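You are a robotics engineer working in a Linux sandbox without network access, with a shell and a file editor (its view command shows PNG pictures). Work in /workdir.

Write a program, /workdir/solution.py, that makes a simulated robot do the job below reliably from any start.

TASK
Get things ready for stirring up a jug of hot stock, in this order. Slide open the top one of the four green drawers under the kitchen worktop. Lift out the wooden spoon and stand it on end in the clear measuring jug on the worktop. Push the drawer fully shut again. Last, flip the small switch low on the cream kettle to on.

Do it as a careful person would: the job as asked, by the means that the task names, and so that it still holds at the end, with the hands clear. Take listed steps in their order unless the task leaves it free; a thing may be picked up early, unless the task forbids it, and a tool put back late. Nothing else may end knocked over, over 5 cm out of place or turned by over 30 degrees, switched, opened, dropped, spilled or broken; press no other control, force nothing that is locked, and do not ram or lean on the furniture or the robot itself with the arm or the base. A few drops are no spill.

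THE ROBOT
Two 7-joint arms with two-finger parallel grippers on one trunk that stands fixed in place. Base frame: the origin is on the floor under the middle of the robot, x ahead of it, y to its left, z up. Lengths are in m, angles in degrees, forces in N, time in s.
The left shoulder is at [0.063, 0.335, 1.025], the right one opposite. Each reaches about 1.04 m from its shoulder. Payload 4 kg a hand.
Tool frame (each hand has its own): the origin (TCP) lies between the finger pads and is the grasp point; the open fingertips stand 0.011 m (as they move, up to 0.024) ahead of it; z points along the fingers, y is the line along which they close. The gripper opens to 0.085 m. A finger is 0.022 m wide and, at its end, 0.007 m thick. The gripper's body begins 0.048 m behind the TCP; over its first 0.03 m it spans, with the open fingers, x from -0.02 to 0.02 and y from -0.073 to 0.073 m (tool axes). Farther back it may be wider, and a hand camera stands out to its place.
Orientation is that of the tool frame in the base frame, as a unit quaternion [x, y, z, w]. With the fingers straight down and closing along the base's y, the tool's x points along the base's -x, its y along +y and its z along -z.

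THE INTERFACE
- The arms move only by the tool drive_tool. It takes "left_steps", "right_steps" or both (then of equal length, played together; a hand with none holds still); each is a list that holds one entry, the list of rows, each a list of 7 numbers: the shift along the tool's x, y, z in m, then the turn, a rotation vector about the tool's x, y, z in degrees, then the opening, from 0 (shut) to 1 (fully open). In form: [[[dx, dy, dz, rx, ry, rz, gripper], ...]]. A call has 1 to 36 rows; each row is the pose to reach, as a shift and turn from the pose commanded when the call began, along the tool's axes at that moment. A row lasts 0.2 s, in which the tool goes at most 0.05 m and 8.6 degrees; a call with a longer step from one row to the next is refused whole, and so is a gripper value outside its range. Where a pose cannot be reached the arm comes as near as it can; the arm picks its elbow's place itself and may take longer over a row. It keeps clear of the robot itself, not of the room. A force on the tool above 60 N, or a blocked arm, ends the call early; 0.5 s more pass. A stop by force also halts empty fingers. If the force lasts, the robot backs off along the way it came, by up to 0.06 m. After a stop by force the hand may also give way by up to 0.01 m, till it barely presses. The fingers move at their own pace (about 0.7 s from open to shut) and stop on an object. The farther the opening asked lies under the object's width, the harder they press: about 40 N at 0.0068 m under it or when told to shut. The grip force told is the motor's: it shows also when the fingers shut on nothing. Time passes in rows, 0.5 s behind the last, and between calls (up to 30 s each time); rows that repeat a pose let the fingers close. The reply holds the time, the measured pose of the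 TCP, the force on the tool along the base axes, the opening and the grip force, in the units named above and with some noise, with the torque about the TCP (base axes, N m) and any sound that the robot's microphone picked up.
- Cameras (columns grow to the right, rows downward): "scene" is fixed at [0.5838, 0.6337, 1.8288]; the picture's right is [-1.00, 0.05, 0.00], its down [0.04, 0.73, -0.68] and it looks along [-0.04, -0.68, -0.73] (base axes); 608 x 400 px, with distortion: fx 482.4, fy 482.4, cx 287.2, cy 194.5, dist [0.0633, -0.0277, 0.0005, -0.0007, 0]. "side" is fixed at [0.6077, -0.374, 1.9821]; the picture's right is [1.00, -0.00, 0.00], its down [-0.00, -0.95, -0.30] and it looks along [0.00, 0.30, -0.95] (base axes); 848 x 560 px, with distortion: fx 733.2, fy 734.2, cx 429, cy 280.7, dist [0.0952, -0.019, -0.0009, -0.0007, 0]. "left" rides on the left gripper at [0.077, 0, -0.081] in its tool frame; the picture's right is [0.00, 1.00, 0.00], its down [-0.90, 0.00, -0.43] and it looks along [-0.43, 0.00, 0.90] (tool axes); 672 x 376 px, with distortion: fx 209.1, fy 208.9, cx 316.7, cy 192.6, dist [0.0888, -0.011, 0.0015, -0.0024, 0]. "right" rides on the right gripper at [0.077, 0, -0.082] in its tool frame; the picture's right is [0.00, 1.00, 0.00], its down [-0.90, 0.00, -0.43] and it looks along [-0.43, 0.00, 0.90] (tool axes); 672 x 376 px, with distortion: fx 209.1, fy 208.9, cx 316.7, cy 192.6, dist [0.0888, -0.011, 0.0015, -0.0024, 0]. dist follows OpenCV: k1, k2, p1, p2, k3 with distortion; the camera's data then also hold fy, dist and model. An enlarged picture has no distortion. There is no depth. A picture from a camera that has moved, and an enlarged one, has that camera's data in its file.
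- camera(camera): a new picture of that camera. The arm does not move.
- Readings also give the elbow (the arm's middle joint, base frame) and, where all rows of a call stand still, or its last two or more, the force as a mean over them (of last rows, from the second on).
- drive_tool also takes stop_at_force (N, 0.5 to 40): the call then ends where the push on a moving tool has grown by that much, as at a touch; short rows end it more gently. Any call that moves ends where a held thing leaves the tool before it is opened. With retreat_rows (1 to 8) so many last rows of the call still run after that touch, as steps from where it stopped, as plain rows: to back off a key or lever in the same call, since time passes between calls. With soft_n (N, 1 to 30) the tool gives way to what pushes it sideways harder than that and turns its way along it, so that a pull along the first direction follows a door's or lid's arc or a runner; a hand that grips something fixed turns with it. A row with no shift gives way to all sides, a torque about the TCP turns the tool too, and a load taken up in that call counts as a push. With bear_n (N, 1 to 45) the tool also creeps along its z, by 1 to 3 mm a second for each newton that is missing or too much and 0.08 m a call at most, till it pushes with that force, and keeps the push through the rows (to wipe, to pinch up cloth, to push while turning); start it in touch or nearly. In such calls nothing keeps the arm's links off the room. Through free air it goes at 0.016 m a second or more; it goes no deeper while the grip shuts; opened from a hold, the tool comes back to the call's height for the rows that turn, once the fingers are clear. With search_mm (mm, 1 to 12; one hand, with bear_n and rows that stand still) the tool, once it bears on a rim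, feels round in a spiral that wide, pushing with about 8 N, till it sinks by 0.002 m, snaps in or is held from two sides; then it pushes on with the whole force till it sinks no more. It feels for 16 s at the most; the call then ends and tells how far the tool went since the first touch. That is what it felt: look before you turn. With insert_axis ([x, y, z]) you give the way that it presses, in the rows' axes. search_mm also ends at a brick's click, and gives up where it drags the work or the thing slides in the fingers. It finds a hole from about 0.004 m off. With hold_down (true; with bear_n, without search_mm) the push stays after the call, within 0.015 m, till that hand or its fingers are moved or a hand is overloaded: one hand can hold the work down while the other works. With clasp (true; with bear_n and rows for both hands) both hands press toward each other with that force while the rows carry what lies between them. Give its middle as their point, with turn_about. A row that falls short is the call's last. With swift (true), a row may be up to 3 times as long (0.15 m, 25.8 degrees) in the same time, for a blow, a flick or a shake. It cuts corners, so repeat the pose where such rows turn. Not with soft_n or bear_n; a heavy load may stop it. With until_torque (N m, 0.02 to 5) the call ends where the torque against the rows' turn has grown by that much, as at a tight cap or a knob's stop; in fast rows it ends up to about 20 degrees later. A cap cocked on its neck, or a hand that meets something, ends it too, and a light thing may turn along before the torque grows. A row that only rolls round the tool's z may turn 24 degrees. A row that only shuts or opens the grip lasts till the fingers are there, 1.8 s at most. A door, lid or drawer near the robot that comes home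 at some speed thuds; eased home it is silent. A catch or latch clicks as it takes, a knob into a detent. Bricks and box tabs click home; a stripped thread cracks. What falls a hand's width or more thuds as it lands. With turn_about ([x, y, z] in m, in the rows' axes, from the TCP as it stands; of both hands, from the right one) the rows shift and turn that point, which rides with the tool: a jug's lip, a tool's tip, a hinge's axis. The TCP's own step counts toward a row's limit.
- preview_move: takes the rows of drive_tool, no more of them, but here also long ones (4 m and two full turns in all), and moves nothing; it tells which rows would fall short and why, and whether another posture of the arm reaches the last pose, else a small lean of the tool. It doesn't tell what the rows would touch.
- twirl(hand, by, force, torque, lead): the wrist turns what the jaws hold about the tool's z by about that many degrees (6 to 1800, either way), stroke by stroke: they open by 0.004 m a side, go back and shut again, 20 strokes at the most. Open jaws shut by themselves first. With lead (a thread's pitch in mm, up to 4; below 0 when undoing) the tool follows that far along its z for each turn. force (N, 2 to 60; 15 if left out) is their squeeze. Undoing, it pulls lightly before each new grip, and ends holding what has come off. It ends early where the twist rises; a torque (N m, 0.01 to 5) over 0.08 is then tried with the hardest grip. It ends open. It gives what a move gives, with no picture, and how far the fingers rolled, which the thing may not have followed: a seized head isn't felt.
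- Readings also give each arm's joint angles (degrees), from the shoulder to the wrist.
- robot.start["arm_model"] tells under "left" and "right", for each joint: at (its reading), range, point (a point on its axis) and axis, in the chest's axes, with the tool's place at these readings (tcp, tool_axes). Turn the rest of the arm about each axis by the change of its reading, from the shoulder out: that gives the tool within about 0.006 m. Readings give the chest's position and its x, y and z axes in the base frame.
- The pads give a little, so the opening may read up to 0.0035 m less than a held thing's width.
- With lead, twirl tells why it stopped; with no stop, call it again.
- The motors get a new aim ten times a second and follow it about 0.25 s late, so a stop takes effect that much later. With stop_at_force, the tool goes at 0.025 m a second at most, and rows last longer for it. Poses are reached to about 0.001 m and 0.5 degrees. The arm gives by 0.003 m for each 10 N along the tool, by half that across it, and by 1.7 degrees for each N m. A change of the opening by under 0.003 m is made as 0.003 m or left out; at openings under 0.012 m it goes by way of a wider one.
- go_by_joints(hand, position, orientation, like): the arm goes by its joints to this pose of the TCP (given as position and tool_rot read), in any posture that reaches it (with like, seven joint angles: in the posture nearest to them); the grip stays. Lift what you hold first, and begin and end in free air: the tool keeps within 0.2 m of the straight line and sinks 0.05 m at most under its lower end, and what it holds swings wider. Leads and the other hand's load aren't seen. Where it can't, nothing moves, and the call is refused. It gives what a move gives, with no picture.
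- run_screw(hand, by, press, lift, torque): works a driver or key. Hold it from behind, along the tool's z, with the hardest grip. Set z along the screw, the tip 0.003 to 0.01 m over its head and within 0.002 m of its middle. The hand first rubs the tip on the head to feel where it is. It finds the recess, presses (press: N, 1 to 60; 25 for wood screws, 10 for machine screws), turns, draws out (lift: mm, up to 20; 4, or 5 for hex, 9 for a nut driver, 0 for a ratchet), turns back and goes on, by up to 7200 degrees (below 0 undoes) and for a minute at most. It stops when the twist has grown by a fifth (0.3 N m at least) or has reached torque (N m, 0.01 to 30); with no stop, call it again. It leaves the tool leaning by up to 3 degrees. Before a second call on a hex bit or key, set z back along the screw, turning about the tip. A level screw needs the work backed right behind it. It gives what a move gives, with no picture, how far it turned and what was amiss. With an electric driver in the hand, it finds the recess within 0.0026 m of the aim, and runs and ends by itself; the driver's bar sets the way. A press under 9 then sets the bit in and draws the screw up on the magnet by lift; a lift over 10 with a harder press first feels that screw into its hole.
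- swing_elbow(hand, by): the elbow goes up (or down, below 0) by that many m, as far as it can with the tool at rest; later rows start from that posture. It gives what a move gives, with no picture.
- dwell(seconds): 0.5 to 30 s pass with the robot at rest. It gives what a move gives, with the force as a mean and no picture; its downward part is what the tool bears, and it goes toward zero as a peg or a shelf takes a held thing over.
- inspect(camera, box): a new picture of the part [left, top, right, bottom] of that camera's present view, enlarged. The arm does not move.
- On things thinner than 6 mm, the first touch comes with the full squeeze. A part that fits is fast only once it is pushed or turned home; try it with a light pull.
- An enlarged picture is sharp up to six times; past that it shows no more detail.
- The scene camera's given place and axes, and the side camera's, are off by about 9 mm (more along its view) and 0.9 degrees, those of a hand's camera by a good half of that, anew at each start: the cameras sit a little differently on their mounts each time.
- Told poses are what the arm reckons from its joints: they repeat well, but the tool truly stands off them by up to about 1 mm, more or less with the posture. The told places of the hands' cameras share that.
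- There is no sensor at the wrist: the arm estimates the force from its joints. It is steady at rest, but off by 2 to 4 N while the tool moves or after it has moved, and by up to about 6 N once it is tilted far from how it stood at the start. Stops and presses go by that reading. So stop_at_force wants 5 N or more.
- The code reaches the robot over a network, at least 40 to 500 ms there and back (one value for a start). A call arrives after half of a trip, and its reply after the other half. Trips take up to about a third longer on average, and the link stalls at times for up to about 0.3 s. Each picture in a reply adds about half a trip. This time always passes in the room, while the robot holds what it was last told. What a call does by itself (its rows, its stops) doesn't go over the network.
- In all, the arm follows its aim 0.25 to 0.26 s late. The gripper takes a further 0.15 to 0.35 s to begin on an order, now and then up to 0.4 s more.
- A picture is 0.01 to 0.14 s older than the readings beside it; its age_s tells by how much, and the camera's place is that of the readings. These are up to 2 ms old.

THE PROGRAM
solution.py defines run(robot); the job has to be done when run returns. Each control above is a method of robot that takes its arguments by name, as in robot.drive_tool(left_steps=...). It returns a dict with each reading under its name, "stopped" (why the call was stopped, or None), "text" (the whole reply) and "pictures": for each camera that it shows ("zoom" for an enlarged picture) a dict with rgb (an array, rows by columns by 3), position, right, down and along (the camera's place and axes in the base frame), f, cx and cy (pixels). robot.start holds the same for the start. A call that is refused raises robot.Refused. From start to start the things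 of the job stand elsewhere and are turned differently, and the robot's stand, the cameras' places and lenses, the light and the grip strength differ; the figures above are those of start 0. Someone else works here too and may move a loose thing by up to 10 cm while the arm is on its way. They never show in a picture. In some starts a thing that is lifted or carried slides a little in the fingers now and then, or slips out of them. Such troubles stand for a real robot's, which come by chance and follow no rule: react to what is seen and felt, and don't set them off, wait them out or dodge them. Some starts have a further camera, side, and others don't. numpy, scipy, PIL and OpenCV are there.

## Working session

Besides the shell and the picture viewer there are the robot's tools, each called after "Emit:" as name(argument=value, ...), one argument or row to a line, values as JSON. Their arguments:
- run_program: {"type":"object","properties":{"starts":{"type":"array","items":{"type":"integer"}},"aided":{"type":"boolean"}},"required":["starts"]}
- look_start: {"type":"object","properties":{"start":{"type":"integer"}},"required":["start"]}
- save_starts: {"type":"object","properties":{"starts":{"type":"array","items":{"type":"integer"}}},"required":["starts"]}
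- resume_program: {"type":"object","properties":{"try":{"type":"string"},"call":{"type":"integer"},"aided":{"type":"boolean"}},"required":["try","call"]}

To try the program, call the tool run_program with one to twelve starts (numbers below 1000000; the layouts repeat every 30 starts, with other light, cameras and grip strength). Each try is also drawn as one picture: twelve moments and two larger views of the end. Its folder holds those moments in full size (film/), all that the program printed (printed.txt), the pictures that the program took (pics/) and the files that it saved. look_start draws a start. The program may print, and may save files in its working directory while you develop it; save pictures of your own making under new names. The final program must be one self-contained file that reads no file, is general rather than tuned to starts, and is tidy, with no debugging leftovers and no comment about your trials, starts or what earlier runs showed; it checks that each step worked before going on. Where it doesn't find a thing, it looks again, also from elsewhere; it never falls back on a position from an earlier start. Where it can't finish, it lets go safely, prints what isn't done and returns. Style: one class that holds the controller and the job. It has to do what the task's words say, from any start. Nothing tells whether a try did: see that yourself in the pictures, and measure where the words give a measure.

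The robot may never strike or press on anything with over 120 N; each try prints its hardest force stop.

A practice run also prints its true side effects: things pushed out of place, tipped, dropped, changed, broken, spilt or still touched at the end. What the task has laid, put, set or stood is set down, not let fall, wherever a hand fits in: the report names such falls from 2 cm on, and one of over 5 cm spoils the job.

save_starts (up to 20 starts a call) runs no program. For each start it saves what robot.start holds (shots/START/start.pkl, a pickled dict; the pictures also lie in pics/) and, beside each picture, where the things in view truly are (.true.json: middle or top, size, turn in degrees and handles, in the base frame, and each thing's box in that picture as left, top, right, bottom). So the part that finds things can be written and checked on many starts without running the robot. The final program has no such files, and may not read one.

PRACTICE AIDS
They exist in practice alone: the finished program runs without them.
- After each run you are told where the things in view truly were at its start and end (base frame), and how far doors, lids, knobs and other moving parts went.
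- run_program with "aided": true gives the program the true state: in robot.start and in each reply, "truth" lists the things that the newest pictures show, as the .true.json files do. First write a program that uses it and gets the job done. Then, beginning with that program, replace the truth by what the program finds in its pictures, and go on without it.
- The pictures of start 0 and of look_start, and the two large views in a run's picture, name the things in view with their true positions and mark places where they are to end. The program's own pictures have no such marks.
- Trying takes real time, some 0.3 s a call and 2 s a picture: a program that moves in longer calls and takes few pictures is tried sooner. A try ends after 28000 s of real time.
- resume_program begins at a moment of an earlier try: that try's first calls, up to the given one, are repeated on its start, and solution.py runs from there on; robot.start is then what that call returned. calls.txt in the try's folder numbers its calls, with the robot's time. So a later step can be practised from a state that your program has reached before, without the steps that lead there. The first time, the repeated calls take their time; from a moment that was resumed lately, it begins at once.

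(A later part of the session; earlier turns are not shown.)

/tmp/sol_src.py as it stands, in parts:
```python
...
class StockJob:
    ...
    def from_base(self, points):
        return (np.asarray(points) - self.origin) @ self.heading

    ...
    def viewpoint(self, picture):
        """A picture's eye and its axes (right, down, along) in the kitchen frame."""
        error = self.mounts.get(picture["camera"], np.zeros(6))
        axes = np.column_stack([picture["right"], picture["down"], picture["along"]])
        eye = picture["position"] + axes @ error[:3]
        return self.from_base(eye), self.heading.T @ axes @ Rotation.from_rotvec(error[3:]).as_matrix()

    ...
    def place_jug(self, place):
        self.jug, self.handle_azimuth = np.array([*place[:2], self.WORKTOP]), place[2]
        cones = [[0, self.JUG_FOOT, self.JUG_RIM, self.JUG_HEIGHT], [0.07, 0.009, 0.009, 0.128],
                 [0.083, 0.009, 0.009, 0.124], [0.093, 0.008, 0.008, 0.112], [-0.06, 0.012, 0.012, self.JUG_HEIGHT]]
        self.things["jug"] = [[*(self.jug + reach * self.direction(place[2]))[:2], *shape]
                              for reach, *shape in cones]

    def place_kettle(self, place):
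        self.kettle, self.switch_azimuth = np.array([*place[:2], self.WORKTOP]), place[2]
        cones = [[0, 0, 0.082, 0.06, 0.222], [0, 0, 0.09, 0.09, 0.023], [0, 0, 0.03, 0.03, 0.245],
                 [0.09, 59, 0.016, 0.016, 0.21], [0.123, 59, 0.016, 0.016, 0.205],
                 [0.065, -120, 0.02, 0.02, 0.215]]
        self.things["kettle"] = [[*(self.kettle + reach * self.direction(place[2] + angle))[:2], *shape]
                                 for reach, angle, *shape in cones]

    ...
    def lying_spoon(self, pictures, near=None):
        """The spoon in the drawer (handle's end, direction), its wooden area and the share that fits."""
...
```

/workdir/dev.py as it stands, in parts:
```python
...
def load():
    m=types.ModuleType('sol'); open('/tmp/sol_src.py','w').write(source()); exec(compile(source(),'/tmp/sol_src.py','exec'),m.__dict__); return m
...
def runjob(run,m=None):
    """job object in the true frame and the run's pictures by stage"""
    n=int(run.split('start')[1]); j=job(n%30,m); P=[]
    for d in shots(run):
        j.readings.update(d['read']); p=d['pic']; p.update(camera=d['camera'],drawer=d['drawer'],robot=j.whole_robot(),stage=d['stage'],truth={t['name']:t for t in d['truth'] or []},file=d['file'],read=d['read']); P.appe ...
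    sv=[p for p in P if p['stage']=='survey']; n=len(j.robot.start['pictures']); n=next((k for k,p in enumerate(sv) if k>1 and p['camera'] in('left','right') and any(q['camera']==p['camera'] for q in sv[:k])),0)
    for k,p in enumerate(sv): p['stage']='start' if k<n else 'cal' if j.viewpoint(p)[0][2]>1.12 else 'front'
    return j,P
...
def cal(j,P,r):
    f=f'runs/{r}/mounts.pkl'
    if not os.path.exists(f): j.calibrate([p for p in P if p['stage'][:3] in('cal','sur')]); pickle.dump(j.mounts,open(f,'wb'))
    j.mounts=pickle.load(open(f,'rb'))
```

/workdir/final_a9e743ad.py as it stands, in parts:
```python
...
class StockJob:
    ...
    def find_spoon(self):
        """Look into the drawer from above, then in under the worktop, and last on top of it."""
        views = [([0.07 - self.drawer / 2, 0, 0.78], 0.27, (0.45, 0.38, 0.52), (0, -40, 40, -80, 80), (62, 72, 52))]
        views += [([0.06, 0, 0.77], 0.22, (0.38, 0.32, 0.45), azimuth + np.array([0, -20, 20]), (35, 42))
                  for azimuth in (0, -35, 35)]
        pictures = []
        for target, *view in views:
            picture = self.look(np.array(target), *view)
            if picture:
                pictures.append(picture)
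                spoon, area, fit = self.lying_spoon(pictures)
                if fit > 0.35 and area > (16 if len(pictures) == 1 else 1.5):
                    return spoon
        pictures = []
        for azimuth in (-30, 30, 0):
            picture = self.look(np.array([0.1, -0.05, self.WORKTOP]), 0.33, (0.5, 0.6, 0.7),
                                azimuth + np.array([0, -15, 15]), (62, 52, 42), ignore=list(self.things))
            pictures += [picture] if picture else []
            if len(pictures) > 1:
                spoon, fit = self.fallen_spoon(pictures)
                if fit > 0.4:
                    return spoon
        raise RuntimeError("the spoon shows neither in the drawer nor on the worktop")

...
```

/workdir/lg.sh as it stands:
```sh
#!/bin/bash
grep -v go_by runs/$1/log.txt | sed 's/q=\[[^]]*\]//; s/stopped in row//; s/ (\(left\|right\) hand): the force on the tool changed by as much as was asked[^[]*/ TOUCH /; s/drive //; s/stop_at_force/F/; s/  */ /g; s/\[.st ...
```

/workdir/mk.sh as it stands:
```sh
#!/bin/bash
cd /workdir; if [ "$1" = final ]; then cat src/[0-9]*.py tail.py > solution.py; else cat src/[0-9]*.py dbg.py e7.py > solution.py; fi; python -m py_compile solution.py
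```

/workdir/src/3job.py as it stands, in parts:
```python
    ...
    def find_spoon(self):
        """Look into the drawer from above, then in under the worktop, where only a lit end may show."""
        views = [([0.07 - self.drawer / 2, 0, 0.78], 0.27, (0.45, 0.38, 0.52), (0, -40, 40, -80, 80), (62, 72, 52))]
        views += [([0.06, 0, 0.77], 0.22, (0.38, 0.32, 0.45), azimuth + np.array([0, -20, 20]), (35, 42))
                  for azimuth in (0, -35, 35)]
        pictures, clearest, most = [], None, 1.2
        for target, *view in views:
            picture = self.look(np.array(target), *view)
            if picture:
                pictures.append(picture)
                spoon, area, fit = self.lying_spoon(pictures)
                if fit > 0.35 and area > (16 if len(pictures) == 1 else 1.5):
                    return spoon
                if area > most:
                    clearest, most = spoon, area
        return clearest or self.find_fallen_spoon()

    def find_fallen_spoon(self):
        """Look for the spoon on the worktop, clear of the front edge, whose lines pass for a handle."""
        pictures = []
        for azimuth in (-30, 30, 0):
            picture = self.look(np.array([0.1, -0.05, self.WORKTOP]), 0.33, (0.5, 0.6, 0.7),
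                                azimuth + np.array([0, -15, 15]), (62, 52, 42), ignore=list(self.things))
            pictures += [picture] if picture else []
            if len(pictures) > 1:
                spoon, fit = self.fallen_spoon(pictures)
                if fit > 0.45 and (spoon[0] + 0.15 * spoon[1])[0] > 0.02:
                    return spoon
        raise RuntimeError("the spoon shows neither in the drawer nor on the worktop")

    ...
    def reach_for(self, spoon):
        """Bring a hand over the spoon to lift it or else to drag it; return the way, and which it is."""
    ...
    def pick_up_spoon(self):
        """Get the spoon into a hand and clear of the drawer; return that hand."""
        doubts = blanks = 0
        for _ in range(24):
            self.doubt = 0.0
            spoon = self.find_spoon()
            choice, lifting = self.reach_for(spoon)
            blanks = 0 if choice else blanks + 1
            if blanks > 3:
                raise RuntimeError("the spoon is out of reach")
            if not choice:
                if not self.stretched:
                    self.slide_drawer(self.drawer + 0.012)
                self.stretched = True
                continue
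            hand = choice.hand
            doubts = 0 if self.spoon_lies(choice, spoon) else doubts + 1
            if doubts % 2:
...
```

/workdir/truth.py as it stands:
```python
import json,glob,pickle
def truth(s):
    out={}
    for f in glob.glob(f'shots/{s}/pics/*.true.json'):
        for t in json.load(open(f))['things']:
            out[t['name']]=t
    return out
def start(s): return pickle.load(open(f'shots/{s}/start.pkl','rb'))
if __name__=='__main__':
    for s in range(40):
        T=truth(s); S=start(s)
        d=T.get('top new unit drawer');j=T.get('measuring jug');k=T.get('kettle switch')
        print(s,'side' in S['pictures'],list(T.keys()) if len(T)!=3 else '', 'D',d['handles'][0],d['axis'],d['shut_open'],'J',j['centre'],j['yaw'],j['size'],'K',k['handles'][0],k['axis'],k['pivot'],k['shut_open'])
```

```bash
cd /workdir && cat > t42.py <<'E'
from dev import *
m=load()
for r in ('025_start26','024_start3','035_start299'):
    j,P=runjob(r,m); cal(j,P,r); j.place_jug([.067,-.29,90]); j.place_kettle([.252,-.128,-130])
    F=[p for p in P if p['stage']=='find_spoon']; seq=[]
    for p in F[:26]:
        e=j.viewpoint(p)[0]
        if e[2]>1.25: seq=[]; continue
        if e[2]>1.1: seq=[]
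        seq.append(p); j.drawer=p['drawer']
        sp,area,fit=j.lying_spoon(seq); t=p['truth'].get('wooden spoon') or next((v for k,v in p['truth'].items() if 'spoon' in k),None)
        tc=None if t is None else j.from_base(np.array(t.get('middle',t.get('top',[0,0,0])))).round(3)
        print(r,len(seq),(sp[0]+.15*sp[1]).round(3),sp[1].round(2)[:2],round(area,1),round(fit,2),tc,flush=True)
E
timeout 550 python t42.py
```

```text
025_start26 1 [-0.231 -0.077  0.766] [0.3  0.95] 27.7 0.79 [-0.58  -0.145  0.   ]
025_start26 1 [-0.317  0.213  0.766] [0.74 0.67] 0.0 0.0 [-0.58  -0.145  0.   ]
025_start26 2 [-0.273  0.211  0.766] [-0.74 -0.67] 0.0 0.0 [-0.58  -0.145  0.   ]
025_start26 3 [-0.277  0.233  0.766] [0.93 0.36] 0.0 0.0 [-0.58  -0.145  0.   ]
025_start26 4 [-0.269  0.221  0.766] [0.54 0.84] 0.0 0.0 [-0.58  -0.145  0.   ]
024_start3 1 [-0.122  0.089  0.766] [0.5  0.87] 28.5 0.81 [-0.48  -0.045  0.   ]
024_start3 1 [ 0.226 -0.065  0.766] [-0.99  0.12] 0.3 0.47 [-0.48  -0.045  0.   ]
024_start3 2 [0.228 0.233 0.766] [-0.9   0.43] 0.0 0.0 [-0.48  -0.045  0.   ]
024_start3 3 [0.224 0.233 0.766] [-0.91  0.41] 0.0 0.0 [-0.48  -0.045  0.   ]
024_start3 4 [0.226 0.233 0.766] [-0.91  0.41] 0.0 0.0 [-0.48  -0.045  0.   ]
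035_start299 1 [0.147 0.035 0.766] [ 0.94 -0.33] 2.4 0.61 [-0.53   0.205  0.   ]
035_start299 2 [0.147 0.037 0.766] [ 0.95 -0.32] 3.7 0.57 [-0.53   0.205  0.   ]
035_start299 1 [0.147 0.035 0.766] [ 0.94 -0.33] 2.5 0.65 [-0.53   0.205  0.   ]
035_start299 2 [0.147 0.037 0.766] [ 0.95 -0.32] 3.7 0.57 [-0.53   0.205  0.   ]
035_start299 1 [0.141 0.011 0.766] [1.   0.09] 2.9 0.62 [-0.53   0.205  0.   ]
035_start299 2 [0.141 0.011 0.766] [1.   0.09] 2.0 0.28 [-0.53   0.205  0.   ]
035_start299 3 [0.139 0.009 0.766] [1.   0.07] 1.5 0.2 [-0.53   0.205  0.   ]
035_start299 4 [0.141 0.011 0.766] [1.   0.09] 1.5 0.22 [-0.53   0.205  0.   ]
035_start299 1 [0.133 0.009 0.766] [1.   0.08] 3.5 0.67 [-0.53   0.205  0.   ]
035_start299 2 [0.133 0.007 0.766] [1.   0.06] 2.3 0.31 [-0.53   0.205  0.   ]
035_start299 3 [0.131 0.007 0.766] [1.   0.06] 2.1 0.27 [-0.53   0.205  0.   ]
035_start299 4 [0.133 0.007 0.766] [1.   0.06] 2.3 0.31 [-0.53   0.205  0.   ]
035_start299 1 [0.133 0.011 0.766] [1.   0.09] 3.3 0.63 [-0.53   0.205  0.   ]
035_start299 2 [0.133 0.007 0.766] [1.   0.06] 2.4 0.32 [-0.53   0.205  0.   ]
035_start299 3 [0.133 0.007 0.766] [1.   0.06] 2.0 0.27 [-0.53   0.205  0.   ]
035_start299 4 [0.133 0.009 0.766] [1.   0.08] 2.1 0.28 [-0.53   0.205  0.   ]
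035_start299 1 [0.133 0.007 0.766] [1.   0.06] 3.2 0.6 [-0.53   0.205  0.   ]
035_start299 2 [0.133 0.007 0.766] [1.   0.06] 2.5 0.34 [-0.53   0.205  0.   ]
035_start299 1 [0.133 0.005 0.766] [1.   0.03] 2.3 0.43 [-0.53   0.205  0.   ]
035_start299 2 [0.133 0.007 0.766] [1.   0.06] 1.9 0.25 [-0.53   0.205  0.   ]
```

```bash
cd /workdir && sed -i 's/if fit > 0.45 and (spoon\[0\] + 0.15 \* spoon\[1\])\[0\] > 0.02:/if fit > 0.53 and (spoon[0] + 0.15 * spoon[1])[0] > 0.02:/' src/3job.py && grep -n "fit > 0.53" src/3job.py && ./mk.sh; cat e7.py
```

```text
379:                if fit > 0.53 and (spoon[0] + 0.15 * spoon[1])[0] > 0.02:
import functools
def _wrap(name,show):
    f=getattr(StockJob,name)
    def g(j,*a,**k):
        old=getattr(j,'stage','')
        if show is None: j.stage=name; j.say(name)
        r=f(j,*a,**k); j.stage=old
        if show: j.say(name,show(j,r,a))
        return r
    setattr(Dev,name,g)
R=lambda v,n=3: np.round(np.array(v,float),n).tolist() if v is not None else None
def ferr(j):
    if 'top new unit drawer' not in j.truth: return ''
    O,Hd=j.true_frame(); return R([*((j.origin-O)@Hd*1000)[:2],np.degrees(np.arctan2(*(Hd.T@j.heading)[1::-1,0]))],1)
def tsp(j):
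    if 'wooden spoon' not in j.truth: return ''
    c,a,t=j.tspoon(); return 'true',R(c-.15*a),R(a,2)
for n in 'survey open_drawer find_spoon close_on_spoon pick_up_spoon bring_over_jug watch_spoon lower_into_jug spoon_stands shut_drawer see_drawer look_at_worktop_again press_switch lamp_is_lit spoon_lies let_go lay_back'.split(): _wrap(n,None)
_wrap('rough_kitchen',lambda j,r,a:(round(r),ferr(j)))
_wrap('fit_bars',lambda j,r,a:(R(r,2),ferr(j)))
_wrap('match',lambda j,r,a:(a[1].__name__,len(a[0]),R(r[0]),R(r[1],2)))
_wrap('lying_spoon',lambda j,r,a:(R(r[0][0]),R(r[0][1],2),R(r[1:],2),tsp(j)))
_wrap('lamp_glow',lambda j,r,a:R(r,0))
_wrap('slide_drawer',lambda j,r,a:(r,R(j.drawer)))
_wrap('standing_spoon',lambda j,r,a:(R(r[0][0]),R(r[0][1],2),tsp(j)))
_m=Dev.maximise
def mx(j,*a,**k):
    r=_m(j,*a,**k)
    if j.stage=='see_drawer': j.say('bar',R(r[0],4),R(r[1],2))
    return r
Dev.maximise=mx
_tb=Dev.travel_to_best
def tb(j,o,*a,**k):
    r=_tb(j,o,*a,**k)
    if r is None: j.say('NO WAY',j.stage,len(o))
    elif hasattr(r,'pinch'): j.say('pinch',r.hand,r.pinch.place,getattr(r.pinch,'tilt',''),R(r.pinch.width),R(r.pinch.pose[0]),len(r.poses))
    return r
Dev.travel_to_best=tb
def run(robot):
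    j=Dev(robot); t0=time.process_time()
    try: j.do_job()
    finally:
        j.say('cpu',round(time.process_time()-t0),'t',j.readings['t']); pickle.dump(j.mounts,open('mounts.pkl','wb'))
```

Emit:
run_program(
  starts=[299],
)

```text
start 299: the program ran to its end; ended at 511 s after 206 calls; force stops 0; side effects: none; picture: runs/036_start299/film.png
truly, at the start (base frame, m): top new unit drawer middle [0.693, 0.403, 0.778], slid to 0.0 (shut 0.0, open 0.475); measuring jug middle [0.762, 0.082, 0.982], turned 135.0 degrees; kettle switch middle [0.798, 0.206, 0.948], turned to 0.0 degrees (shut 0.0, open 14.0); microwave power dial middle [0.214, 0.576, 1.104], turned to 180.0 degrees (shut 0.0, open 180.0); toaster browning dial middle [0.537, 0.396, 0.948], turned to 100.0 degrees (shut 0.0, open 250.0); toaster cancel button middle [0.497, 0.441, 0.948], slid to -0.0 (shut 0.0, open 0.002); teaspoon middle [0.585, 0.26, 0.917], turned 145.0 degrees; mug middle [0.373, 0.515, 0.957], turned -105.0 degrees; microwave timer dial middle [0.214, 0.576, 1.007], turned to 0.0 degrees (shut 0.0, open 300.0)
truly, at the end (base frame, m): top new unit drawer middle [0.693, 0.403, 0.778], slid to 0.0 (shut 0.0, open 0.475); wooden spoon middle [0.767, 0.021, 1.058], turned 85.0 degrees; measuring jug middle [0.762, 0.082, 0.982], turned 135.0 degrees; kettle switch middle [0.798, 0.208, 0.939], turned to 14.0 degrees (shut 0.0, open 14.0)
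truly, parts that move: top new unit drawer slides from 0 (shut) to 475 (open) mm: 0 at the start, 0 to 261.3 on the way, 0 at the end; kettle switch turns from 0 (shut) to 14 (open) degrees: 0 at the start, 0 to 14 on the way, 14 at the end; microwave power dial turns from 0 (shut) to 180 (open) degrees: 180 at the start, 180 to 180 on the way, 180 at the end; toaster browning dial turns from 0 (shut) to 250 (open) degrees: 100 at the start, 100 to 100 on the way, 100 at the end; toaster cancel button slides from 0 (shut) to 2 (open) mm: -0 at the start, -0 to -0 on the way, -0 at the end; microwave timer dial turns from 0 (shut) to 300 (open) degrees: 0 at the start, 0 to 0 on the way, 0 at the end; toaster lever slides from 0 (shut) to 76 (open) mm: -0 at the start, -0 to -0 on the way, -0 at the end; kettle lid turns from 0 (shut) to 82 (open) degrees: -0 at the start, -0 to -0 on the way, -0 at the end
The spoon stands in the jug, the drawer is shut and the kettle is on.
```

```bash
cd /workdir && ./lg.sh 036_start299 170 | grep -E "pinch|lying_spoon|NO WAY|slipped|stand|lamp|cpu|slide_drawer" | head -60
```

```text
>> slide_drawer (np.True_,.261)
>> lying_spoon ([.009,.086,.766],[.95,-.33,.0],[2.26,.64],'')
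>> lying_spoon ([.011,.085,.766],[.95,-.32,.0],[3.33,.56],'')
>> pinch right .012 .04 [.012,.078,.783] 4
>> lying_spoon ([-.0,.09,.766],[.94,-.34,.0],[.66,.08],'')
>> lying_spoon ([.009,.087,.766],[.95,-.32,.0],[2.26,.62],'')
>> lying_spoon ([.009,.086,.766],[.95,-.33,.0],[2.45,.41],'')
>> pinch right .012 .04 [.013,.077,.783] 4
>> lying_spoon ([.0,.09,.766],[.94,-.35,.0],[1.21,.16],'')
>> lying_spoon ([-.005,-.002,.766],[1.0,.09,.0],[2.44,.56],'')
>> lying_spoon ([-.005,-.002,.766],[1.0,.06,.0],[2.05,.31],'')
>> lying_spoon ([-.007,-.002,.766],[1.0,.06,.0],[1.98,.29],'')
>> lying_spoon ([-.007,-.002,.766],[1.0,.06,.0],[1.62,.24],'')
>> pinch right .016 40 .036 [.003,-.001,.785] 8
>> lying_spoon ([-.011,-.003,.766],[1.0,.05,.0],[.59,.07],'')
>> lying_spoon ([-.005,-.002,.766],[1.0,.03,.0],[1.92,.45],'')
>> lying_spoon ([-.005,-.002,.766],[1.0,.03,.0],[1.02,.15],'')
>> lying_spoon ([-.005,-.002,.766],[1.0,.03,.0],[.85,.13],'')
>> lying_spoon ([-.005,-.002,.766],[1.0,.06,.0],[.73,.11],'')
>> pinch right .016 40 .036 [.003,.001,.787] 8
>> lying_spoon ([-.011,.0,.766],[1.0,.02,.0],[.35,.04],'')
>> lying_spoon ([-.069,.079,.766],[.64,-.77,.0],[11.12,.74],'')
>> lying_spoon ([-.066,.074,.766],[.64,-.77,.0],[9.89,.49],'')
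>> pinch right .024 15 .036 [-.052,.058,.786] 8
>> lying_spoon ([-.069,.081,.766],[.64,-.77,.0],[6.06,.29],'')
>> lying_spoon ([-.101,.151,.766],[-.0,-1.0,.0],[28.15,.77],'')
>> pinch right .08 15 .036 [-.101,.074,.786] 5
>> lying_spoon ([-.1,.147,.766],[.01,-1.0,.0],[26.49,.76],'')
>> spoon_stands
>> standing_spoon ([-.008,-.354,1.199],[.25,.21,-.95],'')
>> slide_drawer (True,.0)
>> lamp_is_lit
>> lamp_glow 203.0
>> cpu 56 t 511.4
```

View /workdir/runs/036_start299/film.png

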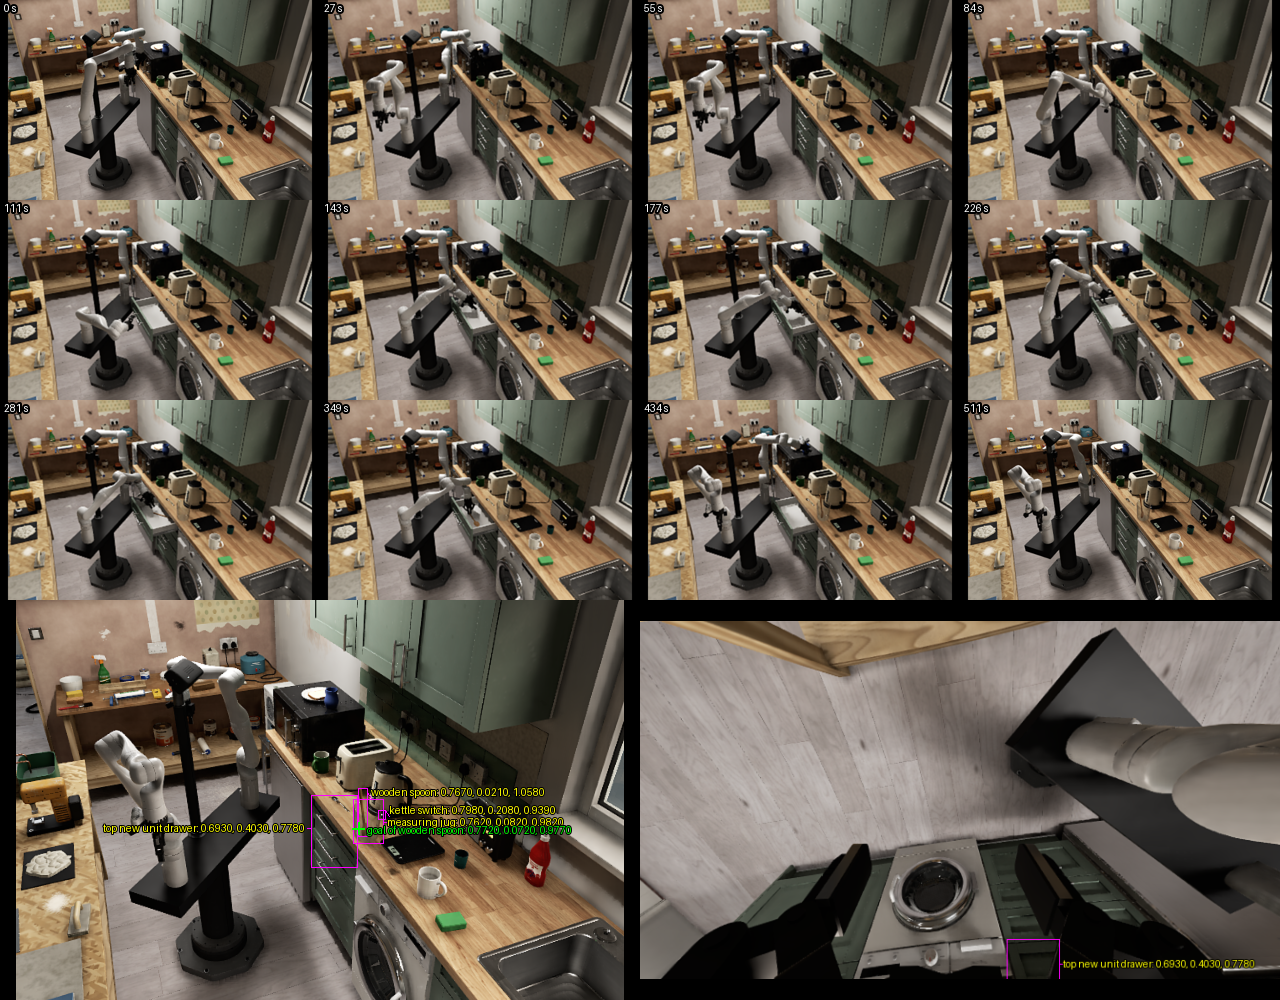

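```bash
cd /workdir && python - <<'E'
p='src/3job.py'; s=open(p).read()
def sub(a,b):
    global s
    assert s.count(a)==1,(a,s.count(a)); s=s.replace(a,b)
sub('''        """Look into the drawer from above, then in under the worktop, and last on top of it."""''',
    '''        """Look into the drawer from above, then in under the worktop, and last on top of it.

        In the worktop's shadow only an end of the spoon may show, and in just one of the views.
        """''')
sub("pictures, clearest, most = [], None, 1.2","pictures, clearest, most = [], None, 0.5")
sub("        return clearest or self.find_fallen_spoon()\n","        return clearest if most > 1.2 else self.find_fallen_spoon() or clearest\n")
sub('''                    return spoon
        raise RuntimeError("the spoon shows neither in the drawer nor on the worktop")
''','''                    return spoon
        return None
''')
sub("            choice, lifting = self.reach_for(spoon)\n","            choice, lifting = self.reach_for(spoon) if spoon else (None, False)\n")
sub('''raise RuntimeError("the spoon is out of reach")''','''raise RuntimeError("the spoon is out of reach" if spoon else "the spoon doesn't show")''')
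open(p,'w').write(s)
E
./mk.sh final && md5sum solution.py && diff final_a9e743ad.py solution.py; python -m pyflakes solution.py 2>&1 | head; awk 'length>120' solution.py | wc -l; cp -r src src_bak8
```

```text
7261ca1f32cacc06ff27474a62d4c1f7  solution.py
1002c1002
<         ranges = np.arange(0, 0.25, 0.006), np.arange(-0.4, 0.3, 0.008), np.arange(0, 360, 3)
---
>         ranges = np.arange(0.03, 0.25, 0.006), np.arange(-0.4, 0.3, 0.008), np.arange(0, 360, 3)
1393c1393
<         """Look into the drawer from above, then in under the worktop, and last on top of it."""
---
>         """Look into the drawer from above, then in under the worktop, where only a lit end may show."""
1397c1397
<         pictures = []
---
>         pictures, clearest, most = [], None, 1.2
1404a1405,1410
>                 if area > most:
>                     clearest, most = spoon, area
>         return clearest or self.find_fallen_spoon()
> 
>     def find_fallen_spoon(self):
>         """Look for the spoon on the worktop, clear of the front edge, whose lines pass for a handle."""
1412c1418
<                 if fit > 0.4:
---
>                 if fit > 0.53 and (spoon[0] + 0.15 * spoon[1])[0] > 0.02:
1462c1468
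<         for _ in range(16):
---
>         for _ in range(24):
1584c1590
<         for _ in range(4):
---
>         for _ in range(6):
python3.13: No module named pyflakes
0Traceback (most recent call last):
  File "<stdin>", line 5, in <module>
  File "<stdin>", line 4, in sub
AssertionError: ('        """Look into the drawer from above, then in under the worktop, and last on top of it."""', 0)
```

Emit:
run_program(
  starts=[329],
)

```text
start 329: the program ran to its end; ended at 466 s after 190 calls; force stops 0; side effects: none; picture: runs/037_start329/film.png
truly, at the start (base frame, m): top new unit drawer middle [0.693, 0.403, 0.778], slid to 0.0 (shut 0.0, open 0.475); measuring jug middle [0.762, 0.082, 0.982], turned 135.0 degrees; kettle switch middle [0.798, 0.206, 0.948], turned to 0.0 degrees (shut 0.0, open 14.0); microwave power dial middle [0.214, 0.576, 1.104], turned to 180.0 degrees (shut 0.0, open 180.0); toaster browning dial middle [0.537, 0.396, 0.948], turned to 100.0 degrees (shut 0.0, open 250.0); teaspoon middle [0.585, 0.26, 0.917], turned 145.0 degrees; toaster cancel button middle [0.497, 0.441, 0.948], slid to -0.0 (shut 0.0, open 0.002); mug middle [0.373, 0.515, 0.957], turned -105.0 degrees
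truly, at the end (base frame, m): top new unit drawer middle [0.693, 0.403, 0.778], slid to 0.0 (shut 0.0, open 0.475); wooden spoon middle [0.771, 0.021, 1.056], turned 91.0 degrees; measuring jug middle [0.762, 0.082, 0.982], turned 135.0 degrees; kettle switch middle [0.798, 0.208, 0.939], turned to 14.0 degrees (shut 0.0, open 14.0); grout float middle [-0.071, -0.735, 0.855], turned 129.0 degrees
truly, parts that move: top new unit drawer slides from 0 (shut) to 475 (open) mm: 0 at the start, 0 to 264.3 on the way, 0 at the end; kettle switch turns from 0 (shut) to 14 (open) degrees: 0 at the start, 0 to 14 on the way, 14 at the end; microwave power dial turns from 0 (shut) to 180 (open) degrees: 180 at the start, 180 to 180 on the way, 180 at the end; toaster browning dial turns from 0 (shut) to 250 (open) degrees: 100 at the start, 100 to 100 on the way, 100 at the end; toaster cancel button slides from 0 (shut) to 2 (open) mm: -0 at the start, -0 to -0 on the way, -0 at the end; toaster lever slides from 0 (shut) to 76 (open) mm: -0 at the start, -0 to -0 on the way, -0 at the end; kettle lid turns from 0 (shut) to 82 (open) degrees: -0 at the start, -0 to -0 on the way, -0 at the end; microwave timer dial turns from 0 (shut) to 300 (open) degrees: 0 at the start, 0 to 0 on the way, 0 at the end
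The spoon stands in the jug, the drawer is shut and the kettle is on.
```

```bash
cd /workdir && cp solution.py final_7261ca1f.py && python - <<'E' && ./mk.sh final && md5sum solution.py && diff final_7261ca1f.py solution.py; awk 'length>120' solution.py | wc -l
p='src/3job.py'; s=open(p).read()
def sub(a,b):
    global s
    assert s.count(a)==1,(a,s.count(a)); s=s.replace(a,b)
sub('''        """Look into the drawer from above, then in under the worktop, where only a lit end may show."""''',
    '''        """Look into the drawer from above, then in under the worktop, and last on top of it.

        In the worktop's shadow only an end of the spoon may show, and in just one of the views.
        """''')
sub("pictures, clearest, most = [], None, 1.2","pictures, clearest, most = [], None, 0.5")
sub("        return clearest or self.find_fallen_spoon()\n","        return clearest if most > 1.2 else self.find_fallen_spoon() or clearest\n")
sub('''                    return spoon
        raise RuntimeError("the spoon shows neither in the drawer nor on the worktop")
''','''                    return spoon
        return None
''')
sub("            choice, lifting = self.reach_for(spoon)\n","            choice, lifting = self.reach_for(spoon) if spoon else (None, False)\n")
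sub('''raise RuntimeError("the spoon is out of reach")''','''raise RuntimeError("the spoon is out of reach" if spoon else "the spoon doesn't show")''')
open(p,'w').write(s)
E
rm -rf src_bak8; cp -r src src_bak8
```

```text
02d0c77606b41016a9090ffe920d5edd  solution.py
1393c1393,1396
<         """Look into the drawer from above, then in under the worktop, where only a lit end may show."""
---
>         """Look into the drawer from above, then in under the worktop, and last on top of it.
> 
>         In the worktop's shadow only an end of the spoon may show, and in just one of the views.
>         """
1397c1400
<         pictures, clearest, most = [], None, 1.2
---
>         pictures, clearest, most = [], None, 0.5
1407c1410
<         return clearest or self.find_fallen_spoon()
---
>         return clearest if most > 1.2 else self.find_fallen_spoon() or clearest
1420c1423
<         raise RuntimeError("the spoon shows neither in the drawer nor on the worktop")
---
>         return None
1471c1474
<             choice, lifting = self.reach_for(spoon)
---
>             choice, lifting = self.reach_for(spoon) if spoon else (None, False)
1474c1477
<                 raise RuntimeError("the spoon is out of reach")
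---
>                 raise RuntimeError("the spoon is out of reach" if spoon else "the spoon doesn't show")
0
```

Emit:
run_program(
  starts=[359],
)

```text
start 359: the program ran to its end; ended at 544 s after 218 calls; force stops 0; side effects: none; picture: runs/038_start359/film.png
truly, at the start (base frame, m): top new unit drawer middle [0.693, 0.403, 0.778], slid to 0.0 (shut 0.0, open 0.475); measuring jug middle [0.762, 0.082, 0.982], turned 135.0 degrees; kettle switch middle [0.798, 0.206, 0.948], turned to 0.0 degrees (shut 0.0, open 14.0); microwave power dial middle [0.214, 0.576, 1.104], turned to 180.0 degrees (shut 0.0, open 180.0); toaster browning dial middle [0.537, 0.396, 0.948], turned to 100.0 degrees (shut 0.0, open 250.0); toaster cancel button middle [0.497, 0.441, 0.948], slid to -0.0 (shut 0.0, open 0.002); teaspoon middle [0.585, 0.26, 0.917], turned 145.0 degrees; mug middle [0.373, 0.515, 0.957], turned -105.0 degrees; microwave timer dial middle [0.214, 0.576, 1.007], turned to 0.0 degrees (shut 0.0, open 300.0); toaster lever middle [0.593, 0.494, 1.036], slid to -0.0 (shut 0.0, open 0.076)
truly, at the end (base frame, m): top new unit drawer middle [0.693, 0.403, 0.778], slid to 0.0 (shut 0.0, open 0.475); wooden spoon middle [0.772, 0.021, 1.056], turned 101.0 degrees; measuring jug middle [0.762, 0.082, 0.982], turned 135.0 degrees; kettle switch middle [0.798, 0.208, 0.939], turned to 14.0 degrees (shut 0.0, open 14.0); grout float middle [-0.071, -0.735, 0.855], turned 129.0 degrees
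truly, parts that move: top new unit drawer slides from 0 (shut) to 475 (open) mm: 0 at the start, 0 to 263.1 on the way, 0 at the end; kettle switch turns from 0 (shut) to 14 (open) degrees: 0 at the start, 0 to 14 on the way, 14 at the end; microwave power dial turns from 0 (shut) to 180 (open) degrees: 180 at the start, 180 to 180 on the way, 180 at the end; toaster browning dial turns from 0 (shut) to 250 (open) degrees: 100 at the start, 100 to 100 on the way, 100 at the end; toaster cancel button slides from 0 (shut) to 2 (open) mm: -0 at the start, -0 to -0 on the way, -0 at the end; microwave timer dial turns from 0 (shut) to 300 (open) degrees: 0 at the start, 0 to 0 on the way, 0 at the end; toaster lever slides from 0 (shut) to 76 (open) mm: -0 at the start, -0 to -0 on the way, -0 at the end; kettle lid turns from 0 (shut) to 82 (open) degrees: -0 at the start, -0 to -0 on the way, -0 at the end
The spoon stands in the jug, the drawer is shut and the kettle is on.
```

```bash
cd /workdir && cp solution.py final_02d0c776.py
```

```text
(no output)
```

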